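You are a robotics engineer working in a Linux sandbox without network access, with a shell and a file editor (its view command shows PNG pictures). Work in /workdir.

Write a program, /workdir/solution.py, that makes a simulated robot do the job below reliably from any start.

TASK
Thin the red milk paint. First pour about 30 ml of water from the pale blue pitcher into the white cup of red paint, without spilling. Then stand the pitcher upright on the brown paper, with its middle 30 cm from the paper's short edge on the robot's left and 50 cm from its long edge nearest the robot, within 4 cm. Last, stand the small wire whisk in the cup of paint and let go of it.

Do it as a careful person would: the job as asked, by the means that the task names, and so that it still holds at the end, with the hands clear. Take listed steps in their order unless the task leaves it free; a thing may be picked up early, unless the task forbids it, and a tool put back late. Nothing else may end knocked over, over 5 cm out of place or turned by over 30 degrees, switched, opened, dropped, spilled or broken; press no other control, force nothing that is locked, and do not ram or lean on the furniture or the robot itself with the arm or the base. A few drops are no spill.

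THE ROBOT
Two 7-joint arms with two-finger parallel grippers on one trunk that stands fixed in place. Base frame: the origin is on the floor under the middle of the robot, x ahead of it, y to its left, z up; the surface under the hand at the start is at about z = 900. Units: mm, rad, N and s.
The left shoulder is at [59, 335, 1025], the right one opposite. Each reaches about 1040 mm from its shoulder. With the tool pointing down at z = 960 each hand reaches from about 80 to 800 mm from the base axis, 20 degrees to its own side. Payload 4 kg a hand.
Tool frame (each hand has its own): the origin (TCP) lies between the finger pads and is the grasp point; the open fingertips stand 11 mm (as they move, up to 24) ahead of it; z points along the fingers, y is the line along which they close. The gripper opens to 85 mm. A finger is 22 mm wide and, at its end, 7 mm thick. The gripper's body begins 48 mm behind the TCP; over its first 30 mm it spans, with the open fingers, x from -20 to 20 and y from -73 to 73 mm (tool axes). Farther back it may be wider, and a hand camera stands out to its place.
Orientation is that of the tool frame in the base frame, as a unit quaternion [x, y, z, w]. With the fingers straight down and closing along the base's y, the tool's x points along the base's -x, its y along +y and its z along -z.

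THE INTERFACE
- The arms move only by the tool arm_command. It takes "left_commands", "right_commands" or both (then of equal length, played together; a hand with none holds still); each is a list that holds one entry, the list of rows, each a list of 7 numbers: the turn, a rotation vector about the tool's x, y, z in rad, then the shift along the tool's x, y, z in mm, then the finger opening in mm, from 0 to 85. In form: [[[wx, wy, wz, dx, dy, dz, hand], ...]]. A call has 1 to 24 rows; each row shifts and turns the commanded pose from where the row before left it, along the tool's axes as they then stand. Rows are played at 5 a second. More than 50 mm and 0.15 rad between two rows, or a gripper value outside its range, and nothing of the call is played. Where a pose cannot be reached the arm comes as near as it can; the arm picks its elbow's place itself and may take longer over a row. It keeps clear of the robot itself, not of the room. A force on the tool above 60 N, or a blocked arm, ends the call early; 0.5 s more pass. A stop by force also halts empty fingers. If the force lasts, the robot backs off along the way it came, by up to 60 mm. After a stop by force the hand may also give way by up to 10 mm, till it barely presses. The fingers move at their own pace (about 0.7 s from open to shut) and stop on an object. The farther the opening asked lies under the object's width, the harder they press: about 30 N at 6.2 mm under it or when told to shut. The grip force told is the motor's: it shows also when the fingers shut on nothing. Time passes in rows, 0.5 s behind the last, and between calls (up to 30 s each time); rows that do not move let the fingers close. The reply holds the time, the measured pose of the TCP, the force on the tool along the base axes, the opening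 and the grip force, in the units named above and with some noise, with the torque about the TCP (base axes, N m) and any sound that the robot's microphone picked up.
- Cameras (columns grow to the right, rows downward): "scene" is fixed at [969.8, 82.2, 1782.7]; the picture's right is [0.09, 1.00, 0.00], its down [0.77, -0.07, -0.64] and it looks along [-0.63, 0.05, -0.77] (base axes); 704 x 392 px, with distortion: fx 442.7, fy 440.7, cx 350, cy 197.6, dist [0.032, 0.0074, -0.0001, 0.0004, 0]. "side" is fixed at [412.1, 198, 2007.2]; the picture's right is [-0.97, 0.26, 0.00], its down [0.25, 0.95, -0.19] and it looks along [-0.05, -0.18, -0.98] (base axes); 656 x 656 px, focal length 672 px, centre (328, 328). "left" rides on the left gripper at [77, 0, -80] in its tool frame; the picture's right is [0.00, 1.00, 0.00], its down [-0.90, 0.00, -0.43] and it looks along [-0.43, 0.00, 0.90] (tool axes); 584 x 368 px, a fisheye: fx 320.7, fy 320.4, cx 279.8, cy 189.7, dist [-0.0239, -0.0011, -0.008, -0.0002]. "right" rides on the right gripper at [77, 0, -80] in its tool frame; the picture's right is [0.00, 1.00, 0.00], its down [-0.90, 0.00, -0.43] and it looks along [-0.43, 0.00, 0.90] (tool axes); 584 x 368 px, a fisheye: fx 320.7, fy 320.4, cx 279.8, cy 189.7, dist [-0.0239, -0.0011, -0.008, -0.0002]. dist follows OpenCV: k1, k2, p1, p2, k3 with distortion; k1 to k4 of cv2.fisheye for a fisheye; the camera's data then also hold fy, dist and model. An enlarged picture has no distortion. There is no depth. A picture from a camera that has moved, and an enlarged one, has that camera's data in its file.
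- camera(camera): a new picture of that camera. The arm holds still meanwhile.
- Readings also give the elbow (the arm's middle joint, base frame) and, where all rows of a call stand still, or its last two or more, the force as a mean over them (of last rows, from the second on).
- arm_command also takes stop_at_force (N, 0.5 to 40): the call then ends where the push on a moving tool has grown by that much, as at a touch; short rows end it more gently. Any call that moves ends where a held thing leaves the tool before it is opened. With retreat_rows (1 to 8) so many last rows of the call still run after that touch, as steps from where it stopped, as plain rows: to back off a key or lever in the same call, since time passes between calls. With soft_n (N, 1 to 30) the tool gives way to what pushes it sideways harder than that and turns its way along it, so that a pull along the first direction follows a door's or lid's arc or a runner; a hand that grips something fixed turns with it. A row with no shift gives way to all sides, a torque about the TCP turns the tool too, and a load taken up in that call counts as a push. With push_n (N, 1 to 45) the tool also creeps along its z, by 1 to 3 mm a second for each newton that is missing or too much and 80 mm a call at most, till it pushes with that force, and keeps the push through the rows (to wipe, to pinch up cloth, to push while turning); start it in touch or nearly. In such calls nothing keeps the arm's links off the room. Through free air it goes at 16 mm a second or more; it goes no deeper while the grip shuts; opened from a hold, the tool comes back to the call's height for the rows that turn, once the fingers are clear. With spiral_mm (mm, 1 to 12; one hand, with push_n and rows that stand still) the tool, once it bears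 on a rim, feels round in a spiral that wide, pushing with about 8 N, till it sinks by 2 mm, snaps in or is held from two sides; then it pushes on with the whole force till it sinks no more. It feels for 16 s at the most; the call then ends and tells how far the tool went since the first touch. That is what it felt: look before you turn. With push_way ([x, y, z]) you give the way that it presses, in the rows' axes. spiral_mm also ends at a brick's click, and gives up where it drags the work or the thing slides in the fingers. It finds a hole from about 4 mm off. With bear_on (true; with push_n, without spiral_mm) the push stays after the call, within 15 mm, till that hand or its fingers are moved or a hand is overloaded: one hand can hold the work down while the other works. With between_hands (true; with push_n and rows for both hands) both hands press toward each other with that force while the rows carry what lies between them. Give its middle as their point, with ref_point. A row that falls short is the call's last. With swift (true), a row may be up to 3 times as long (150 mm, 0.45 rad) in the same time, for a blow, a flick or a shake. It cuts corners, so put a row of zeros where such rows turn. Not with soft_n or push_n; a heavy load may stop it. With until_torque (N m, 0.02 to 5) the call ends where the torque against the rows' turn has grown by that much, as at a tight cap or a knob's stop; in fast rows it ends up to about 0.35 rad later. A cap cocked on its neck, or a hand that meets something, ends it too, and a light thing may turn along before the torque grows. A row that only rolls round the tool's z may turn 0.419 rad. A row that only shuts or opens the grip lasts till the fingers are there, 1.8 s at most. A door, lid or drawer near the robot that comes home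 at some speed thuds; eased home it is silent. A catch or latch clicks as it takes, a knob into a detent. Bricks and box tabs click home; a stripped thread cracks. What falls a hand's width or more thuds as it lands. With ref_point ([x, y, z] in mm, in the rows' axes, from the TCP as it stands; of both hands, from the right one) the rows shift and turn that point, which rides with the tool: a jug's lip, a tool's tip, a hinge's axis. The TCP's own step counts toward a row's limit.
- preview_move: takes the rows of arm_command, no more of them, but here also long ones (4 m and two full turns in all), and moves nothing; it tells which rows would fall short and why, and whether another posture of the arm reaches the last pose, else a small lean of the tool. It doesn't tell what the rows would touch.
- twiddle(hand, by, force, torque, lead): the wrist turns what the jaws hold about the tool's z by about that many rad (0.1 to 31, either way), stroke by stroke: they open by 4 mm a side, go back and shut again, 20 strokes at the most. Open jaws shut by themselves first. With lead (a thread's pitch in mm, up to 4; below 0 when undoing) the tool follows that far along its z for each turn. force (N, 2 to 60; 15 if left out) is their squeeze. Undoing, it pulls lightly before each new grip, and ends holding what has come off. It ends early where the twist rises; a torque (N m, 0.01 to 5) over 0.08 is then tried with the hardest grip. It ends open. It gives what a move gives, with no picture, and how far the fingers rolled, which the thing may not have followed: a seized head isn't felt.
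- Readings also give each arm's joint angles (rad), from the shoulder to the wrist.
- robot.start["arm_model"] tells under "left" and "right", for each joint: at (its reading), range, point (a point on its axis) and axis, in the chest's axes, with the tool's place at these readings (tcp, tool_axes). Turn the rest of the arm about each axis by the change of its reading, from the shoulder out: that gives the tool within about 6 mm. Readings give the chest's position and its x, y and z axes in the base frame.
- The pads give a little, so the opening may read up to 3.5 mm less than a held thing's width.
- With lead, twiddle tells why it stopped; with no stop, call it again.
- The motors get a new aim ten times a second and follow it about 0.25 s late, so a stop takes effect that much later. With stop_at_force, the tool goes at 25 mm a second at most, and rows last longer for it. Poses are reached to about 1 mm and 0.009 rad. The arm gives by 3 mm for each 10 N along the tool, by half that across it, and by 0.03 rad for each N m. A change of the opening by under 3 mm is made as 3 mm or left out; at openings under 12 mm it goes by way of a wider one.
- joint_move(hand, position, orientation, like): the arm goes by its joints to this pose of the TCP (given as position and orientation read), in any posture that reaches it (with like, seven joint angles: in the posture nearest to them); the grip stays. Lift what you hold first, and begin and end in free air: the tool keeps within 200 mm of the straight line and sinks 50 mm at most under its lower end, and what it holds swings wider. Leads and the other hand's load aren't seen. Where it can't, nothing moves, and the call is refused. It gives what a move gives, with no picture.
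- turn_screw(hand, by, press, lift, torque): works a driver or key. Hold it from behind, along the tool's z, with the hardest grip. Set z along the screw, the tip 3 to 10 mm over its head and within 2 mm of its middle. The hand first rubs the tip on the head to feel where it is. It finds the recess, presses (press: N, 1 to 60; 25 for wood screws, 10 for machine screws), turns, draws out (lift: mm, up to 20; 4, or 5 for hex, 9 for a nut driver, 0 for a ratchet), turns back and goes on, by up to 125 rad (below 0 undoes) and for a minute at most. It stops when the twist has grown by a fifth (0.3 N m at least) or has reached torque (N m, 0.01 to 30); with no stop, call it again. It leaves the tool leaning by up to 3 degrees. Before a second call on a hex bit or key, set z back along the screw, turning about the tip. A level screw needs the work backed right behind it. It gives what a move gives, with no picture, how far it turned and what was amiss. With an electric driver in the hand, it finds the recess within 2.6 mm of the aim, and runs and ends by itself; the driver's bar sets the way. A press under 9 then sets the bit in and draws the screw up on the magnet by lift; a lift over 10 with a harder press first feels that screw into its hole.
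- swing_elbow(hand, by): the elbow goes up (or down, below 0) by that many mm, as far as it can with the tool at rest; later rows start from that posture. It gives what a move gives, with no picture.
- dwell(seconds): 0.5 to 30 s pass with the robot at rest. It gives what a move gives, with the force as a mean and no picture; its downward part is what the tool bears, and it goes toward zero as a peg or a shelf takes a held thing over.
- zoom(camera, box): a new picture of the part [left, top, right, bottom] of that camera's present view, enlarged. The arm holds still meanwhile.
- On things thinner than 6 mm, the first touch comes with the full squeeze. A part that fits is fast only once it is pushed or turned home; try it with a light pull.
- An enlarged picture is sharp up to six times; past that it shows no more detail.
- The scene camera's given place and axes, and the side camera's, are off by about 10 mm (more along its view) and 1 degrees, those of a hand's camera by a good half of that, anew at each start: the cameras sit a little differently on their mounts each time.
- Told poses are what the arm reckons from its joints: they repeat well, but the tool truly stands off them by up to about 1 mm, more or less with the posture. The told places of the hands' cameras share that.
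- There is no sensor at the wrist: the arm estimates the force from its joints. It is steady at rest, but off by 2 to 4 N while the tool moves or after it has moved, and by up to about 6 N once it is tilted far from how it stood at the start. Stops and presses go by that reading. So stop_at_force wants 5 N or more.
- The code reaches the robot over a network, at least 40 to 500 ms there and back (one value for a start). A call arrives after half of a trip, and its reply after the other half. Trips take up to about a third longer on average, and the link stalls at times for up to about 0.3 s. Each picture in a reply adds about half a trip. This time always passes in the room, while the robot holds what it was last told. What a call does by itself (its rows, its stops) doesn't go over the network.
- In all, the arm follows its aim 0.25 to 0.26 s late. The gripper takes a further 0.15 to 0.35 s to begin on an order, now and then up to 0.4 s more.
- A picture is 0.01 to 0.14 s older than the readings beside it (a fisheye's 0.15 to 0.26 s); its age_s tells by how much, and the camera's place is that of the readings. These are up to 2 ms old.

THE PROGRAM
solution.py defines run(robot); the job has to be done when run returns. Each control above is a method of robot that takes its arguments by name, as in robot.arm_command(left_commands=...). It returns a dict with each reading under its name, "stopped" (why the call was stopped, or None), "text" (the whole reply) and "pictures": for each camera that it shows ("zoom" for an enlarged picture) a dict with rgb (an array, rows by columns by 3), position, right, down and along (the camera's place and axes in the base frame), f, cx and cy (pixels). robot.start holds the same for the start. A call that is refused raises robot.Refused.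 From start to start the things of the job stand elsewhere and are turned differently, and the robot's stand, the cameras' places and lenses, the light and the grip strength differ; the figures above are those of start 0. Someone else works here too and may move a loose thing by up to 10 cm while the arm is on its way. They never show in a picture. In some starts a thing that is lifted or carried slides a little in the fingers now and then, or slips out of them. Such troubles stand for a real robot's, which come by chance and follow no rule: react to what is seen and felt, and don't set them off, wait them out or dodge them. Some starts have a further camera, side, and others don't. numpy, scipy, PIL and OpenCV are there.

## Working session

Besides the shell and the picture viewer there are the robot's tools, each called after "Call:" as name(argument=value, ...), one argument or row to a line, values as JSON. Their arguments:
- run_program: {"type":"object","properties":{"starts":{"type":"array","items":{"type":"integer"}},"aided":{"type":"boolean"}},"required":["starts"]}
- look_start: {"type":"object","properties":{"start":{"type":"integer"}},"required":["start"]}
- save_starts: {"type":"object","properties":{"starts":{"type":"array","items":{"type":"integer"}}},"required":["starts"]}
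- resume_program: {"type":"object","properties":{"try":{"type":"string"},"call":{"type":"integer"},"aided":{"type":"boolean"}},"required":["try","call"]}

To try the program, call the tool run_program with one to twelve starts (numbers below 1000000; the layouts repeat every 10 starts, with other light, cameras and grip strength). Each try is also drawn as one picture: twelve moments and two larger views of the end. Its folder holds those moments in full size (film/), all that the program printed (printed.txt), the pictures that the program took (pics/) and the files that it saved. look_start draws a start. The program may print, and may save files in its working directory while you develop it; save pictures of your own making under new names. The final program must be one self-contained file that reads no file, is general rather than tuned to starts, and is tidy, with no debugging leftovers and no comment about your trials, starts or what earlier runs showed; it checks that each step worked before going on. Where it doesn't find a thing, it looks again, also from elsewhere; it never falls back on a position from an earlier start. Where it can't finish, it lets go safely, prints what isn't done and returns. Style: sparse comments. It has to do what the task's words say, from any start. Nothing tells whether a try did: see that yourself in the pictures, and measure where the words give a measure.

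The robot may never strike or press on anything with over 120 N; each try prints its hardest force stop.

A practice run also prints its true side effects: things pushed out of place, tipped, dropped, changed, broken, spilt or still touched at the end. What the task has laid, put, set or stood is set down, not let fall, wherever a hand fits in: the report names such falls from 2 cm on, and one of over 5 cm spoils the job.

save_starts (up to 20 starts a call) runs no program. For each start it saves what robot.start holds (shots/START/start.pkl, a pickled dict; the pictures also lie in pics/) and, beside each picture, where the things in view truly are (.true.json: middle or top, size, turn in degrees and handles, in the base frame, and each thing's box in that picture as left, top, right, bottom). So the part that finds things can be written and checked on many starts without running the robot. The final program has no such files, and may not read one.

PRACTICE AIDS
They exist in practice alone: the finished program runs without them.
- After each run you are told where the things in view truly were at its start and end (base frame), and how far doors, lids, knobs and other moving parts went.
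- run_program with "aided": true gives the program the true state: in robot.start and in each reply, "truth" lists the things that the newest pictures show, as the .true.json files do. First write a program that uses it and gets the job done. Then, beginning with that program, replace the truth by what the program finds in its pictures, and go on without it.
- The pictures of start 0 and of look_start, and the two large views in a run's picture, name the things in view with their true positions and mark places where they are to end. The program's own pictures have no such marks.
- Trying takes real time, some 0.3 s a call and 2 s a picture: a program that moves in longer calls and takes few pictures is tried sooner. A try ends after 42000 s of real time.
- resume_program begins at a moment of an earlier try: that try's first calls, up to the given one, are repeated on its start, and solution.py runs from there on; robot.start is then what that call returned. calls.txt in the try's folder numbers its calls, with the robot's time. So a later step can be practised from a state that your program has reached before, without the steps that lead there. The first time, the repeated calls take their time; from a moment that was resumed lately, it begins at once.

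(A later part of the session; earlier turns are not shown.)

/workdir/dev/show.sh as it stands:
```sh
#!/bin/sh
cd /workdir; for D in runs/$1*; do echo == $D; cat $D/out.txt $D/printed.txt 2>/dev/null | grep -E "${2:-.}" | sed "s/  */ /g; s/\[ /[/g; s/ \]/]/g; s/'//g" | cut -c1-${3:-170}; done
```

```bash
cd /workdir; cat src/c1_calib.py src/c2_colour.py src/c3_find.py
```

```text
def table_grid(step, height=TABLE):
    x, y = np.meshgrid(np.arange(110, 930, step), np.arange(-560, 740, step), indexing="ij")
    return np.stack([x, y, 0 * x + height], -1).astype(float)


def from_above(view, image, grid):
    """The image laid out on the grid, and where that is well seen."""
    pixels = view.project(grid)
    rays = grid - view.eye
    return view.sample(image, pixels), view.usable(pixels) & (norm(rays[..., :2]) < -1.3 * rays[..., 2])


def summit(scores):
    """The place of the highest score, between the cells."""
    i, j = np.unravel_index(scores.argmax(), scores.shape)
    if not (0 < i < len(scores) - 1 and 0 < j < scores.shape[1] - 1):
        return None
    lines = scores[i - 1:i + 2, j], scores[i, j - 1:j + 2]
    return np.array([i, j]) + [(a - c) / (2 * (a - 2 * b + c) - 1e-9) for a, b, c in lines]


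def shared_marks(views, reach):
    """Marks on the table that two views show: the two views' numbers and the two places."""
    step, half = 2.0, 8
    grid = table_grid(step)
    maps, marks = [], []
    for view in views:
        image, seen = from_above(view, np.log(view.rgb[..., 1] + 12), grid)
        maps.append((cv2.GaussianBlur(image, (0, 0), 0.8), ndimage.minimum_filter(seen, 2 * half + 5, mode="constant")))
    for a, (image, seen) in enumerate(maps):
        corners = cv2.goodFeaturesToTrack(image, 200, 0.004, 7, mask=seen.astype(np.uint8), blockSize=7)
        for j, i in np.reshape([] if corners is None else corners, (-1, 2)).astype(int):
            patch, r = image[i - half:i + half + 1, j - half:j + half + 1], half + reach
            for b, (second, also_seen) in enumerate(maps):
                window = second[max(i - r, 0):i + r + 1, max(j - r, 0):j + r + 1]
                if b == a or not also_seen[i, j] or window.size < (2 * r + 1) ** 2:
                    continue
                scores = cv2.matchTemplate(window, patch, cv2.TM_CCOEFF_NORMED)
                peak = summit(scores)
                if peak is not None and scores.max() > 0.88 and (scores > scores.max() - 0.04).sum() < 16:
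                    marks.append([a, b, *grid[i, j], *(grid[i, j] + step * np.r_[peak - reach, 0])])
    marks = np.reshape(marks, (-1, 8))
    return marks[:, :2].astype(int), marks[:, 2:].reshape(-1, 2, 3)


def calibrate(views, mount_error):
    """Finds how the hand cameras sit on their mounts, so that all views agree about the table."""
    spread = np.tile([6, 6, 8, 0.012, 0.012, 0.012], 2)
    for reach, tolerance in ((14, 3.0), (4, 0.7)):
        pairs, places = shared_marks(views, reach)
        now = np.array([view.pose() for view in views])[pairs]
        rays = np.einsum("npji,npj->npi", axes_of(now), places - place_of(now))
        along = unit((place_of(now[:, 0]) - place_of(now[:, 1]))[:, :2])

        def misfit(x):
            errors = dict(zip(HANDS, (x * spread).reshape(2, 6)))
            T = np.array([view.pose(errors[view.camera]) for view in views])[pairs]
            d = np.einsum("npij,npj->npi", axes_of(T), rays)
            hits = place_of(T) + d * (TABLE - place_of(T)[..., 2:]) / d[..., 2:]
            apart = (hits[:, 0] - hits[:, 1])[:, :2]
            across = apart[:, 0] * along[:, 1] - apart[:, 1] * along[:, 0]
            return np.r_[across / tolerance, (apart * along).sum(1) / tolerance, x]

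        x = np.concatenate([mount_error[hand] for hand in HANDS]) / spread
        fit = optimize.least_squares(misfit, x, loss="cauchy")
        for hand, error in zip(HANDS, (fit.x * spread).reshape(2, 6)):
            mount_error[hand][:] = error
    return len(pairs), np.median(np.abs(fit.fun)) * tolerance


# ---------------------------------------------------------------- colours

def ramp(value, zero, one):
    return np.clip((value - zero) / (one - zero), 0, 1)


def tints(view):
    """Red over green, green over blue and brightness, as logarithms counted from the brown paper's."""
    if "tints" not in view.cache:
        r, g, b = np.moveaxis(np.log(cv2.GaussianBlur(view.rgb, (0, 0), 0.7) + 5), -1, 0)
        image = np.dstack([r - g, g - b, g])
        pixels = view.project(table_grid(16.0)[6:-4, 4:-26].reshape(-1, 3))
        samples = view.sample(image, pixels[view.usable(pixels)])
        if len(samples) < 10:
            samples = image[::16, ::16].reshape(-1, 3)
        warmth = samples[:, 0] + samples[:, 1]
        samples = samples[warmth >= np.percentile(warmth, 20)]
        if len(view.paper_tints) >= 4:
            usual = np.median(view.paper_tints[:4], 0)
            samples = np.r_[samples[norm(samples[:, :2] - usual[:2]) < 0.08], [usual] * 20]
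        alike = norm(samples[:, None, :2] - samples[:, :2]) < 0.05
        view.paper_tints.append(np.median(samples[alike[alike.sum(1).argmax()]], 0))
        view.cache["tints"] = np.moveaxis(image - view.paper_tints[-1], -1, 0)
    return view.cache["tints"]


def colour(view, name):
    """How much each pixel has of the named colour, from 0 to 1."""
    if name not in view.cache:
        u, v, light = tints(view)
        recipes = {
            "pale": lambda: ramp(u + v, -0.05, -0.3) * ramp(light, -1.3, -0.7),
            "blue": lambda: ramp(u, -0.04, -0.17) * ramp(v, 0.0, -0.08) * ramp(u - v, 0.16, 0.08) * ramp(light, -1.3, -0.7),
            "red": lambda: ramp(u - v, 0.15, 0.6),
            "paper": lambda: ramp(np.hypot(u, 0.8 * v), 0.12, 0.07) * ramp(light, -1.1, -0.8),
        }
        view.cache[name] = recipes[name]().astype(np.float32)
    return view.cache[name]


def layer(views, name, grid):
    """The colour at each grid point, as the mean of the views that show the point."""
    total, count = 0.0, 0.0
    for view in views:
        pixels = view.project(grid)
        seen = view.usable(pixels)
        total, count = total + seen * view.sample(colour(view, name), pixels), count + seen
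    return (total / np.maximum(count, 1)).astype(np.float32), count > 0


# ---------------------------------------------------------------- shapes, as lists of convex parts

def ring(radius, height):
    return radius * heading(np.arange(48) * np.pi / 24) + height * UP


def lathe(rings):
    return [np.r_[a, b] for a, b in zip(rings, rings[1:])]


def tube(points, width, thickness):
    """Rings along a curve in the xz plane."""
    across = np.cross(unit(np.gradient(points, axis=0)), [0, 1, 0])
    c, s, _ = heading(np.arange(12) * np.pi / 6).T[..., None]
    return [p + c * a * thickness / 2 + s * [0, width / 2, 0] for p, a in zip(points, across)]


def jug_rings():
    """The pitcher's frame: origin under the body's axis, x toward the spout."""
    rings = [ring(radius, height) for height, radius in [
        (0, 42), (15, 56), (30, 63.7), (45, 66.6), (60, 66.6), (75, 64), (90, 58.8), (105, 53.4), (116, 48.5)]]
    angle, knots = np.abs(np.degrees(wrap(np.arange(48) * np.pi / 24))), [0, 7.5, 15, 30, 60, 90, 135, 180]
    rim = ring(1, 1) * np.interp(angle, knots, [72, 70.8, 67.3, 58.2, 53.6, 51.6, 54.5, 58.8])[:, None]
    rim[:, 2] = np.interp(angle, knots, [147, 146.5, 146.5, 143.5, 142.5, 141, 143.3, 145.5])
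    return rings + [rings[-1] + (rim - rings[-1]) * [0.3, 0.3, 0.5], rim]


JUG_LIP = np.array([72, 0, 147.0])
JUG_MIDDLE = np.array([-12, 0, 0.0])
JUG_HANDLE = np.array([[-60, 0, 39], [-88, 0, 60], [-99, 0, 79], [-103, 0, 103], [-96, 0, 135], [-85, 0, 150], [-72, 0, 140],
                       [-52, 0, 125.0]])
JUG_BODY = lathe(jug_rings())
JUG_EAR = lathe(tube(JUG_HANDLE, 16, 13))
JUG = JUG_BODY + JUG_EAR
CUP_RIM, CUP_RADIUS = 75.0, 57.0
# The whisk's frame: origin in the middle of the handle, x toward the wires.
WHISK_HANDLE = lathe(tube(np.array([[-42, 0, 0], [42, 0, 0.0]]), 11, 11))
WHISK_HEAD = np.array([104.5, 0, 0])
SHAPES = {"pitcher": JUG, "cup": lathe([ring(46, 0), ring(60, CUP_RIM)]),
          "whisk": WHISK_HANDLE + lathe(tube(np.array([[42, 0, 0], [125, 0, 0.0]]), 34, 34))}


def silhouette(view, T, shape):
    mask = np.zeros(view.rgb.shape[:2], np.uint8)
    for part in shape:
        corners = np.clip(view.project(carry(T, part)), -2000, 2000)
        cv2.fillConvexPoly(mask, cv2.convexHull(np.round(corners * 16).astype(np.int32)), 1, shift=4)
    return mask


def outline(view, T, shape):
    """Points of the shape on its outline in the view, and the outward directions in the picture."""
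    hulls, points, normals = [], [], []
    for part in shape:
        pixels = view.project(carry(T, part))
        order = cv2.convexHull(pixels.astype(np.float32), returnPoints=False).ravel()
        for a, b in zip(order, np.roll(order, -1)):
            side = pixels[b] - pixels[a]
            t = (np.arange(min(int(norm(side) / 3) + 1, 30)) + 0.5) / min(int(norm(side) / 3) + 1, 30)
            points.append(part[a] + np.outer(t, part[b] - part[a]))
            normals.append(np.tile(unit([side[1], -side[0]]), (len(t), 1)))
    points, normals = np.concatenate(points), np.concatenate(normals)
    pixels = view.project(carry(T, points))
    mask = silhouette(view, T, shape).astype(np.float32)
    outer = (view.sample(mask, pixels + 1.8 * normals) < 0.1) & (view.sample(mask, pixels + 5 * normals) < 0.1)
    return points[outer], normals[outer]


def edges_near(view, name, pixels, normals, reach):
    """How far out along each normal the colour ends, and how clearly."""
    steps = np.linspace(-1.5, 1.5, 37) * reach
    lines = pixels[:, None] + steps[:, None] * normals[:, None]
    profile = view.sample(colour(view, name), lines)
    fall = -ndimage.gaussian_filter1d(profile, 2.5, axis=1, order=1)[:, 6:-6] * 6.3
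    fall *= np.exp(-0.3 * (steps[6:-6] / reach) ** 2)
    weights = np.maximum(fall - 0.7 * fall.max(1, keepdims=True), 1e-9)
    weights *= np.abs(np.arange(25) - fall.argmax(1)[:, None]) < 4
    return weights @ steps[6:-6] / weights.sum(1), fall.max(1) * view.usable(lines).all(1)


def fit_shape(views, name, shape, T, freedom, reaches=(14, 8, 4, 3)):
    """Moves the shape till its outline lies on the colour's edges; freedom is the likely error of the pose, in its
    own axes. Also gives the share of the visible outline that found an edge."""
    freedom, x = np.array(freedom, float), np.zeros(6)

    def moved(x):
        return T @ pose(x[:3] * freedom[:3], rotation(x[3:] * freedom[3:]))

    for reach in reaches:
        found, shown = [], 0
        for view in views:
            points, normals = outline(view, moved(x), shape)
            pixels = view.project(carry(moved(x), points))
            scale = view.focal[0] / norm(place_of(T) - view.eye)
            out, clear = edges_near(view, name, pixels, normals, max(reach * scale, 3))
            good, shown = clear > 0.25, shown + view.usable(pixels).sum()
            found.append((view, points[good], normals[good], (pixels * normals).sum(1)[good] + out[good], max(scale, 0.8)))

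        def misfit(x):
            return np.concatenate([((view.project(carry(moved(x), points)) * normals).sum(1) - at) / scale / (reach / 3)
                                   for view, points, normals, at, scale in found] + [x])

        fit = optimize.least_squares(misfit, x, loss="cauchy")
        x = fit.x
    return moved(x), (np.abs(fit.fun[:-6]) < 2.2).sum() / max(shown, 60)


# ---------------------------------------------------------------- finding things

def disc(inner, outer, step):
    reach = np.arange(-(outer // step), outer // step + 1) * step
    distance = np.hypot(*np.meshgrid(reach, reach))
    kernel = ((distance >= inner) & (distance <= outer)).astype(np.float32)
    return kernel / kernel.sum()


def best_spot(score, grid):
    i = np.unravel_index(score.argmax(), score.shape)
    return grid[i], score[i]


def find_jug(views):
    step = 5.0
    grid = table_grid(step)
    score = sum(cv2.filter2D(layer(views, "blue", grid + height * UP)[0], -1, disc(0, radius, step))
                for height, radius in ((20, 52), (60, 64), (120, 48))) / 3
    spot, score = best_spot(score, grid)
    if score < 0.45:
        return None
    views = sorted(views, key=lambda view: norm(view.eye - spot))[:6]
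    T, _ = fit_shape(views, "blue", JUG_BODY, pose(spot), [20, 20, 0, 0, 0, 0], (25, 10))
    turned, covered = T @ pose(R=about("z", rad(np.arange(0, 360, 8.0)))), 0
    for view in views:
        gain = (2 * colour(view, "blue") - 0.8) * view.free * (1 - silhouette(view, T, JUG_BODY[:-2]))
        covered = covered + np.array([gain[silhouette(view, J, JUG_BODY[-2:] + JUG_EAR) > 0].sum() for J in turned])
    return refind_jug(views, turned[covered.argmax()])


def refind_jug(views, T):
    T, share = fit_shape(views, "blue", JUG, T, [15, 15, 0, 0, 0, 0.2])
    return T if share > 0.55 else None


def find_cup(views):
    """A pale rim with red paint under it."""
    step = 4.0
    grid = table_grid(step)
    paint = cv2.filter2D(layer(views, "red", grid + 44 * UP)[0], -1, disc(0, 40, step))
    rim = cv2.filter2D(layer(views, "pale", grid + CUP_RIM * UP)[0], -1, disc(50, 60, step))
    spot, score = best_spot(np.minimum(paint, 0.6) * rim, grid)
    return refind_cup(views, pose(spot)) if score > 0.12 else None


def refind_cup(views, T):
    """Lays a ring on the bright ridge of the rim."""
    reach = np.arange(-95, 96.0)
    grid = place_of(T) + np.stack(np.meshgrid(reach, reach, CUP_RIM, indexing="ij"), -1)[:, :, 0]
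    total, weights = 0.0, 1e-9
    for view in views:
        pixels = view.project(grid)
        image = view.sample(np.log(view.rgb[..., 2] + 8), pixels)
        ridge = np.clip(10 * (cv2.GaussianBlur(image, (0, 0), 1) - cv2.GaussianBlur(image, (0, 0), 4)), -1, 1)
        weight = ndimage.minimum_filter(view.usable(pixels), 7) * (300 / norm(view.eye - place_of(T))) ** 4
        total, weights = total + weight * ridge, weights + weight
    kernel = disc(CUP_RADIUS - 1.5, CUP_RADIUS + 1.5, 1.0)
    shown = cv2.filter2D((weights > 1e-6).astype(np.float32), -1, kernel)
    score = (cv2.filter2D((total / weights).astype(np.float32), -1, kernel) / np.maximum(shown, 0.4))[65:-65, 65:-65]
    peak = summit(score)
    return None if peak is None or score.max() < 0.45 else shifted(T, np.r_[peak - 30, 0])


def find_whisk(views):
    """The whisk lying on the table: a thin red bar with pale wires at one end."""
    step = 2.0
    grid = table_grid(step, TABLE + 8)
    red, pale = layer(views, "red", grid)[0], layer(views, "pale", grid)[0]
    i, j = np.nonzero(red > 0.5)
    if not len(i):
        return None
    yaws = rad(np.arange(0, 360, 4.0))

    def probe(image, xs, ys):
        offsets = np.einsum("yab,pb->pya", about("z", yaws), [[x, y, 0] for x in xs for y in ys]) / step
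        padded = np.pad(image, 60)
        return sum(padded[i[:, None] + 60 + o[:, 0], j[:, None] + 60 + o[:, 1]] for o in np.round(offsets).astype(int)) / len(offsets)

    length = np.linspace(-36, 36, 7)
    score = probe(red, length, [0]) - probe(red, length, [-10, 10]) - probe(red, [-50, 52, 60], [0]) \
        + np.minimum(probe(pale, [52, 60, 68, 76], [-2, 2]), 0.4)
    k, y = np.unravel_index(score.argmax(), score.shape)
    if score[k, y] < 0.6:
        return None
    return refind_whisk(views, pose(grid[i[k], j[k]], about("z", yaws[y]) @ about("y", -rad(4.5))))


def refind_whisk(views, T):
    T, share = fit_shape(views, "red", WHISK_HANDLE, T, [6, 6, 0, 0, 0, 0.1], (7, 4, 3))
    return T if share > 0.42 else None


FIND = {"pitcher": find_jug, "cup": find_cup, "whisk": find_whisk}
REFIND = {"pitcher": refind_jug, "cup": refind_cup, "whisk": refind_whisk}


def largest(mask):
    labels, _ = ndimage.label(ndimage.binary_opening(mask, iterations=2))
    return labels == 1 + np.bincount(labels.ravel(), minlength=2)[1:].argmax()


def fit_line(along, across):
    """Slope and offset of the line that most of the points lie on."""
    offsets = across - np.outer(np.linspace(-0.3, 0.3, 61), along)
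    votes = np.exp(-0.5 * ((offsets[:, :, None] - offsets[:, None]) / 6) ** 2).sum(2)
    s, k = np.unravel_index(votes.argmax(), votes.shape)
    close = np.abs(offsets[s] - offsets[s, k]) < 12
    return np.polyfit(along[close], across[close], 1)


def find_stand(views):
    """The place on the paper where the pitcher is to stand."""
    step = 4.0
    grid = table_grid(step) - [30, 0, 0]
    paper, seen = layer(views, "paper", grid)
    sheet = largest(paper > 0.5)
    rows, columns = np.flatnonzero(sheet.sum(1) > 40), np.flatnonzero(sheet.sum(0) > 40)
    last, first = sheet.shape[1] - 1 - sheet[rows, ::-1].argmax(1), sheet[:, columns].argmax(0)
    left = grid[rows, last][seen[rows, np.minimum(last + 3, sheet.shape[1] - 1)]]
    near = grid[first, columns][seen[np.maximum(first - 3, 0), columns]]
    if min(len(left), len(near)) < 30:
        return None
    (a, left_at), (b, near_at) = fit_line(left[:, 0], left[:, 1] + step / 2), fit_line(near[:, 1], near[:, 0] - step / 2)
    return np.r_[np.linalg.solve([[-a, 1], [1, -b]], [left_at - FROM_LEFT * np.hypot(1, a), near_at + FROM_NEAR * np.hypot(1, b)]), TABLE]


def height_map(views, things):
    """Heights of what else is on the table: space is taken where no view shows paper through it."""
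    floor = Room.floor()
    sheet = np.argwhere(largest(layer(views, "paper", floor)[0] > 0.4))[:, ::-1].astype(np.int32)
    sheet = cv2.fillConvexPoly(np.zeros(floor.shape[:2], np.float32), cv2.convexHull(sheet), 1)
    inner = cv2.erode(sheet, np.ones((3, 3)))
    cells = floor[:, :, None] + (np.arange(22) + 0.5)[:, None] * Room.CELL * UP
    clear, taken = 0, 0
    for view in views:
        pixels = view.project(cells)
        known = cv2.dilate(sum(silhouette(view, T, SHAPES[name]) for name, T in things.items()), np.ones((9, 9)))
        ground = (view.on_plane(pixels, TABLE) - Room.LOW)[..., 1::-1] / Room.CELL
        telling = (view.sample(view.free * (known == 0), pixels) > 0.99) & (view.sample(inner, ground) > 0.5)
        bare = view.sample(cv2.erode(colour(view, "paper"), np.ones((3, 3))), pixels) > 0.5
        clear, taken = clear + (telling & bare), taken + (telling & ~bare)
    heights = np.cumprod((clear == 0) & (taken >= 2), 2).sum(2) * Room.CELL
    heights[:, np.flatnonzero(sheet.sum(0) > 20).max() + 9:] = UNSURVEYED_HEIGHT
    return ndimage.maximum_filter(heights, 3)


def paint_levels(view, cup, facing, low, high):
    """The height at which the paint ends on the cup's inner wall, at several places round the heading given."""
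    heights = low[:, None] + np.arange(0, high, 0.1)
    directions = heading(facing[:, None] + rad(np.linspace(-4, 4, 7)))
    points = place_of(cup) + directions[:, :, None] * (43 + 0.11 * heights)[:, None, :, None] + heights[:, None, :, None] * UP
    rgb = view.sample(view.rgb, view.project(points)).mean(1) + 4
    rise = ndimage.gaussian_filter1d(np.log(rgb[..., 1] / rgb[..., 0]), 6, axis=1, order=1, mode="nearest")
    return heights[np.arange(len(heights)), rise.argmax(1)]
```

```bash
cd /workdir; for s in 110 111 112 113 114 115 116 117 118 119; do echo "== $s"; grep gauge runs/030_start$s/out.txt | awk '{printf "%s/%s/%s%s/%s ", $1,$4,$6,($7=="True"?"":"!"),$NF}' | tail -c 520; echo; done
```

```text
== 110

== 111
0/46.1/-0.7/366 147.0/46.6/-0.7/395 148.2/47.9/-0.7/427 149.1/48.6/-0.7/454 150.1/49.2/-0.7/480 151.0/50.5/-0.7/506 152.0/50.9/0.0/535 153.0/51.9/-0.7/562 153.9/52.6/-0.7/591 155.1/53.5/-0.7/623 156.1/54.1/-0.7/651 157.0/54.9/-0.7/680 158.0/55.8/-0.7/709 159.0/56.2/-0.7/737 160.0/57.2/-0.7/766 161.0/58.2/-0.7/794 161.9/58.9/-0.7/823 162.9/59.7/-0.7/854 164.0/60.5/-0.7/883 164.9/61.3/-0.7/911 165.9/62.0/-0.7/940 166.8/63.1/-9.7!/988 169.6/63.0/-5.5!/1067 172.8/63.8/-1.4/1150 175.8/65.2/9.7/1239 179.1/66.6/26.9/1338 
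== 112
/543 164.2/49.9/0.0/581 165.5/50.5/0.0/616 166.8/51.5/-8.3!/680 170.0/51.5/-1.4/717 171.4/52.3/-0.7/756 172.9/53.2/-0.7/800 174.2/53.6/-1.4/833 175.6/54.6/-0.7/873 176.9/55.4/-1.4/914 178.2/56.4/-1.4/948 179.5/57.1/-1.4/988 180.8/57.8/-1.4/1028 182.1/58.8/-1.4/1063 183.4/59.4/-1.4/1103 184.8/60.4/-1.4/1130 186.1/61.1/-1.4/1169 187.4/61.9/-1.4/1207 188.7/62.6/-11.7!/1249 191.9/62.6/-0.7/1400 193.2/63.4/-4.8!/1436 196.3/63.4/-3.5/1517 197.6/64.1/-0.7/1557 199.7/65.0/5.5/1620 202.8/65.0/15.9/1708 206.4/66.2/29.7/1817 
== 113

== 114
7/-0.7/889 262.4/53.5/0.0/910 263.5/54.3/0.0/934 264.6/54.9/0.0/958 265.7/55.7/-0.7/981 266.8/56.5/-0.7/1002 267.8/57.4/0.0/1026 268.9/58.2/0.0/1048 270.0/58.8/0.0/1072 271.1/59.8/-5.5!/1102 274.0/59.7/0.7/1131 275.1/60.6/0.7/1158 276.2/61.3/0.0/1195 277.3/62.1/-0.7/1220 278.4/62.7/0.0/1245 279.5/63.7/0.0/1272 280.6/64.5/0.0/1301 281.6/65.1/-0.7/1328 282.7/66.0/-0.7/1355 283.8/66.7/-0.7/1383 284.9/67.8/-0.7/1412 286.0/68.4/0.0/1436 287.1/69.6/-4.1!/1465 289.9/69.6/3.5/1543 293.2/70.7/14.5/1634 297.2/72.1/31.7/1744 
== 115
/469 182.3/51.8/0.7/518 184.1/52.5/0.7/546 185.7/53.1/0.7/577 187.4/54.0/-8.3!/625 190.7/53.9/0.7/652 192.4/54.9/0.0/676 194.1/55.4/0.7/711 196.5/56.4/0.7/761 198.1/57.3/0.7/804 199.8/58.1/0.7/830 201.6/59.0/0.0/861 203.2/59.4/0.0/890 205.0/60.4/0.0/931 206.7/61.5/0.0/961 208.3/62.2/0.0/1001 210.0/62.8/0.7/1038 211.7/63.5/0.0/1065 213.4/64.6/0.0/1108 215.2/65.5/0.0/1154 216.8/66.2/-4.8!/1195 220.3/66.2/-2.8/1285 221.9/66.9/-2.8/1329 223.5/67.8/-0.7/1375 225.2/68.6/2.8/1426 228.7/68.6/12.4/1519 232.7/69.9/31.1/1633 
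== 116
 128.6/52.6/-0.7/432 129.5/53.3/-0.7/458 130.4/54.2/0.0/483 131.4/55.1/-0.7/510 132.3/56.2/0.0/536 133.3/56.4/0.0/562 134.2/57.3/-0.7/589 135.2/58.4/0.7/616 136.2/59.0/-0.7/647 137.2/60.0/0.0/673 138.1/60.8/-0.7/701 139.0/61.6/0.7/738 140.0/62.3/-9.7!/773 142.7/62.3/-0.7/799 143.7/63.0/-9.0!/829 146.4/63.0/-0.7/882 147.3/63.9/0.0/899 148.3/64.9/-0.7/927 149.2/65.7/0.0/956 150.2/66.5/-6.2!/981 152.9/66.5/-2.8/1053 153.8/67.3/-1.4/1080 154.8/68.3/0.7/1107 155.7/68.8/5.5/1134 158.4/68.8/19.3/1207 161.5/69.7/31.7/1288 
== 117
9/51.3/0.7/822 247.3/52.6/0.7/855 248.9/53.2/0.7/891 250.5/53.8/0.7/923 251.9/54.8/0.7/960 253.3/55.6/0.0/996 254.8/56.5/0.0/1032 256.2/57.4/0.0/1068 257.7/58.0/-0.7/1101 259.2/58.7/0.7/1137 260.7/59.6/0.0/1164 262.1/60.3/0.0/1193 263.6/61.1/0.0/1219 265.1/61.9/1.4/1255 266.6/62.9/0.7/1293 268.1/63.6/0.7/1331 269.6/64.3/-11.0!/1366 272.8/64.3/0.0/1457 274.3/65.0/-6.2!/1497 277.5/65.2/0.0/1577 279.1/66.0/-5.5!/1600 282.4/66.0/0.0/1692 283.9/66.7/0.7/1735 285.4/67.5/5.5/1781 288.7/67.4/15.9/1871 292.5/68.7/32.4/1976 
== 118
95 204.6/48.2/-1.4/734 205.6/49.4/-1.4/764 206.6/50.0/-1.4/792 207.6/50.9/-1.4/820 208.6/51.6/-1.4/848 209.6/52.3/-1.4/877 210.6/52.9/-1.4/905 211.6/53.9/-0.7/932 212.6/54.5/-1.4/961 213.6/55.4/-1.4/988 214.6/56.2/-1.4/1016 215.6/56.9/-1.4/1044 216.6/57.9/-1.4/1072 217.6/58.4/-1.4/1101 218.7/59.4/-1.4/1129 219.7/60.1/-1.4/1157 220.7/60.8/-1.4/1186 221.7/61.9/-1.4/1215 222.7/62.6/-1.4/1243 223.7/63.4/-1.4/1271 224.7/64.1/-2.1/1299 225.7/65.1/2.1!/1345 228.5/64.9/-9.7!/1498 231.6/65.5/-2.1/1672 234.7/67.1/27.6!/1849 
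== 119
52.1/-0.7/410 152.9/53.1/0.0/437 153.8/53.5/0.0/464 154.8/54.6/0.0/493 155.9/55.5/0.0/520 156.8/56.4/0.0/547 157.8/57.1/0.0/573 158.8/57.8/0.0/602 159.7/58.8/0.0/630 160.9/59.7/0.0/662 162.6/60.3/0.0/709 163.5/61.1/0.0/736 164.5/61.8/0.0/763 165.5/62.8/0.0/791 166.5/63.6/0.0/817 167.4/64.2/0.0/844 168.6/65.0/0.0/875 169.5/65.7/0.0/904 170.7/66.8/0.0/936 171.7/67.4/0.0/961 172.7/68.1/0.0/986 173.6/68.9/-4.8!/1012 176.4/68.9/-2.8/1087 177.4/69.8/-1.4/1114 178.4/70.4/3.5/1142 181.2/70.4/15.9/1219 184.3/71.7/30.4/1304 
```

```bash
cd /workdir; ls runs/030_start111; ls runs/030_start111/film | head -20; grep -il "spil" runs/030_start11*/*.txt; tail -5 runs/030_start111/calls.txt | cut -c1-200; sed -n 1,200p runs/030_start115/out.txt | grep -v gauge | cut -c1-150 | tail -42
```

```text
calls.txt
film
film.png
log.pkl
out.txt
pics
printed.txt
solution.py
00_0s.png
01_27s.png
02_41s.png
03_76s.png
04_87s.png
05_122s.png
06_137s.png
07_160s.png
08_179s.png
09_219s.png
10_244s.png
11_277s.png
167 249.6 s camera
168 259.8 s joint_move
169 263.4 s arm_command
170 266.8 s arm_command
171 276.7 s joint_move
 56.0 survey 9 pitcher err [ 0.9 -0.7  0. ] yaw 0.7 tilt 0.0/0 cup err [ 1.3 -0.4] tilt 0 whisk err [0.4 0.1] tilt 4 [661.  71. 900.]
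 56.0 holds 76 [-90] [0.05]
 83.4 travel right {'index': 54.0, 'bearing': -90, 'ease': 0.84, 'cost': 1.05}
 84.9 confirm cup err [1.2 2.1] tilt 0 
 87.3 confirm cup err [1.3 1.9] tilt 0 
 92.0 Fz 0.0 z 989.6 arm_command right_commands
 93.1 Fz 0.6 z 987.6 arm_command right_commands
 95.3 Fz 6.2 z 987.0 arm_command right_commands
 97.5 Fz 14.0 z 986.5 arm_command right_commands
 98.6 Fz 17.3 z 986.4 arm_command right_commands
100.3 press -90 8 [ 6.  -1.7 15.3] -2.8
118.5 travel left {'index': 5.0, 'yaw': -176, 'ease': 0.58, 'cost': 0.39}
122.1 confirm pitcher err [-0.2 -0.9  0. ] yaw 0.1 tilt 0.0/0 share 0.93
124.0 confirm pitcher err [-0.5 -0.8  0. ] yaw -0.0 tilt 0.0/0 share 0.91
133.4 grip err [-0.4 -0.7 -0. ] yaw 0.1 tilt 1.8/1 sh [81 80 80 81 76 72] turn [ 1.5 -0.2 -0.2] mm 2.9 open 58.8 z 18
135.7 way pitcher {'yaw': -177, 'swing': 1.88, 'ease': 0.55, 'cost': 0.17} open 58.8
139.7 grip err [-0.1 -0.6  0.5] yaw 0.1 tilt 0.6/1 sh [81 81 81 81 81 71] turn [ 1.9 -0.1 -0.5] mm 4.2 open 58.8 z 64
144.9 grip err [ 0.1 -0.8 -0.2] yaw -0.4 tilt 29.3/30 sh [81 81 81 81 81 72] turn [ 1.3 -0.7 -0.6] mm 3.1 open 58.8 z 59
149.4 grip err [ 0.1 -0.4 -0.3] yaw 0.2 tilt 37.8/38 sh [79 80 79 78 79 78] turn [ 1.4 -0.7 -0.3] mm 2.9 open 58.8 z 77
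149.4 carried dq [-0.02  0.01 -0.05 -0.01  0.02 -0.02  0.01]
151.8 base [40.2 42.6 42.5 42.5 42.6 42.7 42.8 43.  43.2 43.5 41.3]
240.9 way pitcher {'swing': 0.0, 'ease': 0.51, 'cost': 0.04} open 58.8
244.4 grip err [-0.4 -0.6 -0.2] yaw -0.1 tilt 21.1/21 sh [80 81 80 80 79 72] turn [ 1.6 -0.4 -0.4] mm 2.5 open 58.8 z 48
249.1 grip err [-0.5 -0.4 -0.6] yaw -0.2 tilt 0.2/1 sh [82 81 81 81 80 72] turn [ 1.4 -0.4 -0.5] mm 3.8 open 58.8 z 31
253.7 grip err [-0.5 -0.7  0.4] yaw -0.3 tilt 0.3/1 sh [80 80 80 80 80 71] turn [ 1.4 -0.4 -0.4] mm 2.8 open 58.8 z 34
253.7 carried dq [-0.    0.01 -0.03  0.    0.03 -0.   -0.01]
260.1 STOP arm_command stopped in row 8 (left hand): the force on the tool changed by as much as was as
264.5 set down dz -0.1
267.0 confirm pitcher err [-1.4 -0.8  0. ] yaw 0.2 tilt 0.0/0 share 0.93
283.6 travel left {'index': 2.0, 'handle': 150, 'roll': -50, 'ease': 0.35, 'cost': 0.29}
286.9 confirm whisk err [-0.  1.] tilt 4 share 0.90
288.9 confirm whisk err [-5.4  1.8] tilt 4 share 0.94
297.8 way whisk {'handle': 150, 'roll': -50, 'ease': 0.35, 'cost': 0.11} open 9.9
313.2 whisk share 0.58 {'name': 'mini whisk', 'centre': [336.0, -215.0, 960.0], 'size': [173.0, 33.0, 32.0], 'yaw': -28.0, 'tilt': 57, 'foot_top_z': [
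Done, with about 31 ml poured.
338.2 end real 34.9 min
```

```bash
cd /workdir; dev/show.sh 033 "^\{|open|away|waited|lifted|end|held|dip " 95 | grep -v "^==" | tr '\n' '|' | sed 's/|{/\n{/g' | sed 's/ \/workdir[^|]*//g; s/\[[0-9.]*, [0-9.]*, [0-9.]*\]//g' | cut -c1-640
```

```text
{touches: 10, dip: 0, film: True}|STOP arm_command stopped in row 1 (left hand): the held thing left the tool; the commanded pose|end real 5.7 min
{release: 14}|122.7 [53/3.8] dip [0.8 1. -1.7] [548.0, -184.0, 962.0]|124.2 [20/1.5] open -8.9~0.7 [544.0, -183.0, 960.0]|127.3 [20/3.1] away -9.7~0.2 [544.0, -183.0, 960.0]|131.4 [22/4.1] waited -9.4~0.1|135.6 [21/4.2] waited -10.0~0.1|139.7 [18/4.1] waited -9.9~0.2|141.2 [22/1.5] lifted Fz-2 z=992.2 cup 521,-185/108|147.0 [73/5.8] end Fz-2 z=992.2 cup 520,-187/111|end real 8.8 min
{gentle: False}|STOP arm_command stopped in row 1 (left hand): the held thing left the tool; the commanded pose|112.8 [40/3.1] dip [0.4 -0.2 0.4] [547.0, -186.0, 969.0]|114.1 [15/1.3] open -8.7~0.8 [544.0, -187.0, 960.0]|117.5 [18/3.4] away -9.2~0.2 [544.0, -187.0, 960.0]|121.2 [16/3.7] waited -9.5~0.1|124.8 [20/3.6] waited -9.8~0.1|128.4 [13/3.6] waited -9.5~0.1|end real 6.7 min
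{letgo: False}|114.1 [52/3.1] dip [-0.3 1.5 2.2] [547.0, -187.0, 963.0]|116.6 [7/2.5] held -8.9~0.9|119.3 [5/2.7] held -9.3~0.7|122.0 [5/2.7] held -9.4~0.8|124.6 [5/2.6] held -9.1~1.0|end real 5.7 min
{}|109.6 [58/3.1] dip [0.4 -2.4 4.7] [548.0, -189.0, 964.0]|111.4 [19/1.8] open -10.8~0.7 [546.0, -188.0, 961.0]|114.2 [15/2.8] away -11.8~0.2 [546.0, -188.0, 961.0]|117.9 [11/3.7] waited -11.8~0.3|121.6 [9/3.7] waited -11.8~0.3|125.2 [14/3.6] waited -11.9~0.4|end real 8.0 min
{film: True}|118.2 [53/3.5] dip [-1. -2.2 1.8] [548.0, -185.0, 962.0]|119.6 [19/1.4] open -10.3~0.4 [545.0, -185.0, 960.0]|122.4 [19/2.8] away -10.4~0.3 [545.0, -185.0, 960.0]|126.3 [21/3.9] waited -11.3~0.5|130.2 [20/3.9] waited -11.3~0.2|134.1 [21/3.9] waited -11.2~0.3|end real 7.1 min
{release: 1}|STOP arm_command stopped in row 1 (left hand): the held thing left the tool; the commanded pose|109.5 [44/3.2] dip [2.8 -2.4 2.4] [547.0, -190.0, 964.0]|111.1 [15/1.6] open -8.9~1.0 [546.0, -190.0, 961.0]|113.9 [14/2.8] away -10.0~0.2 [546.0, -190.0, 961.0]|117.6 [13/3.7] waited -9.6~0.2|121.3 [10/3.7] waited -9.7~0.2|125.0 [13/3.7] waited -9.7~0.2|128.7 [25/3.7] lifted Fz-0 z=992.7 cup 521,-184/108|134.2 [4/5.5] end Fz-0 z=992.6 cup 521,-184/108|end real 9.1 min
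{release: 14}|129.8 [55/4.4] dip [1.5 -0.2 -1.1] [548.0, -185.0, 962.0]|131.9 [21/2.1] open -9.6~1.1 [545.0, -185.0, 960.0]|135.7 [21/3.8] away -11.0~0.4 [545.0, -185.0, 960.0]|140.3 [19/4.6] waited -10.4~0.4|144.9 [21/4.6] waited -10.1~0.3|149.6 [24/4.7] waited -9.7~0.4|151.7 [25/2.1] lifted Fz-2 z=992.3 cup 521,-185/106|157.6 [164/5.9] end Fz-2 z=992.2 cup 521,-184/101|end real 11.5 min
{release: 1, soon: True}|118.1 [55/3.6] dip [1.6 -0.7 0.3] [547.0, -185.0, 962.0]|119.6 [19/1.5] open -9.3~1.1 [545.0, -187.0, 960.0]|123.5 [33/3.9] lifted Fz-0 z=991.9 cup 521,-184/108|132.0 [8/8.5] end Fz-0 z=991.8 cup 521,-184/108|end real 6.4 min
{release: 14, soon: True}|112.8 [56/3.2] dip [3.1 -2.6 5.6] [547.0, -186.0, 963.0]|114.7 [16/1.9] open -7.7~3.2 [546.0, -185.0, 960.0]|115.8 [14/1.1] lifted Fz-2 z=994.0 cup 521,-184/108|124.0 [83/8.2] end Fz-1 z=994.2 cup 521,-184/106|end real 9.5 min
{dip: 16, release: 5}|119.6 [40/2.3] dip [-1.6 -1.2 1.3] [546.0, -186.0, 962.0]|121.2 [19/1.6] open -9.7~0.7 [545.0, -185.0, 960.0]|124.3 [22/3.1] away -10.6~0.3 [545.0, -185.0, 960.0]|128.4 [24/4.1] waited -10.7~0.3|132.5 [22/4.1] waited -10.7~0.2|136.7 [22/4.2] waited -10.9~0.1|138.4 [8/1.7] lifted Fz-2 z=992.7 cup 521,-184/108|144.1 [5/5.7] end Fz-2 z=992.7 cup 521,-184/108|end real 7.7 min
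{dip: 2, release: 5}|124.1 [36/8.9] dip [-1.4 2.5 -2.1] [547.0, -185.0, 962.0]|125.6 [19/1.5] open -10.8~0.4 [545.0, -186.0, 960.0]|128.6 [18/3.0] away -10.7~0.3 [545.0, -186.0, 960.0]|132.6 [17/4.0] waited -10.6~0.3|136.6 [15/4.0] waited -10.6~0.3|140.6 [15/4.0] waited -11.2~0.3|142.1 [5/1.5] lifted Fz-1 z=992.6 cup 521,-185/108|147.8 [6/5.7] end Fz-1 z=992.5 cup 521,-185/108|end real 7.1 min|
```

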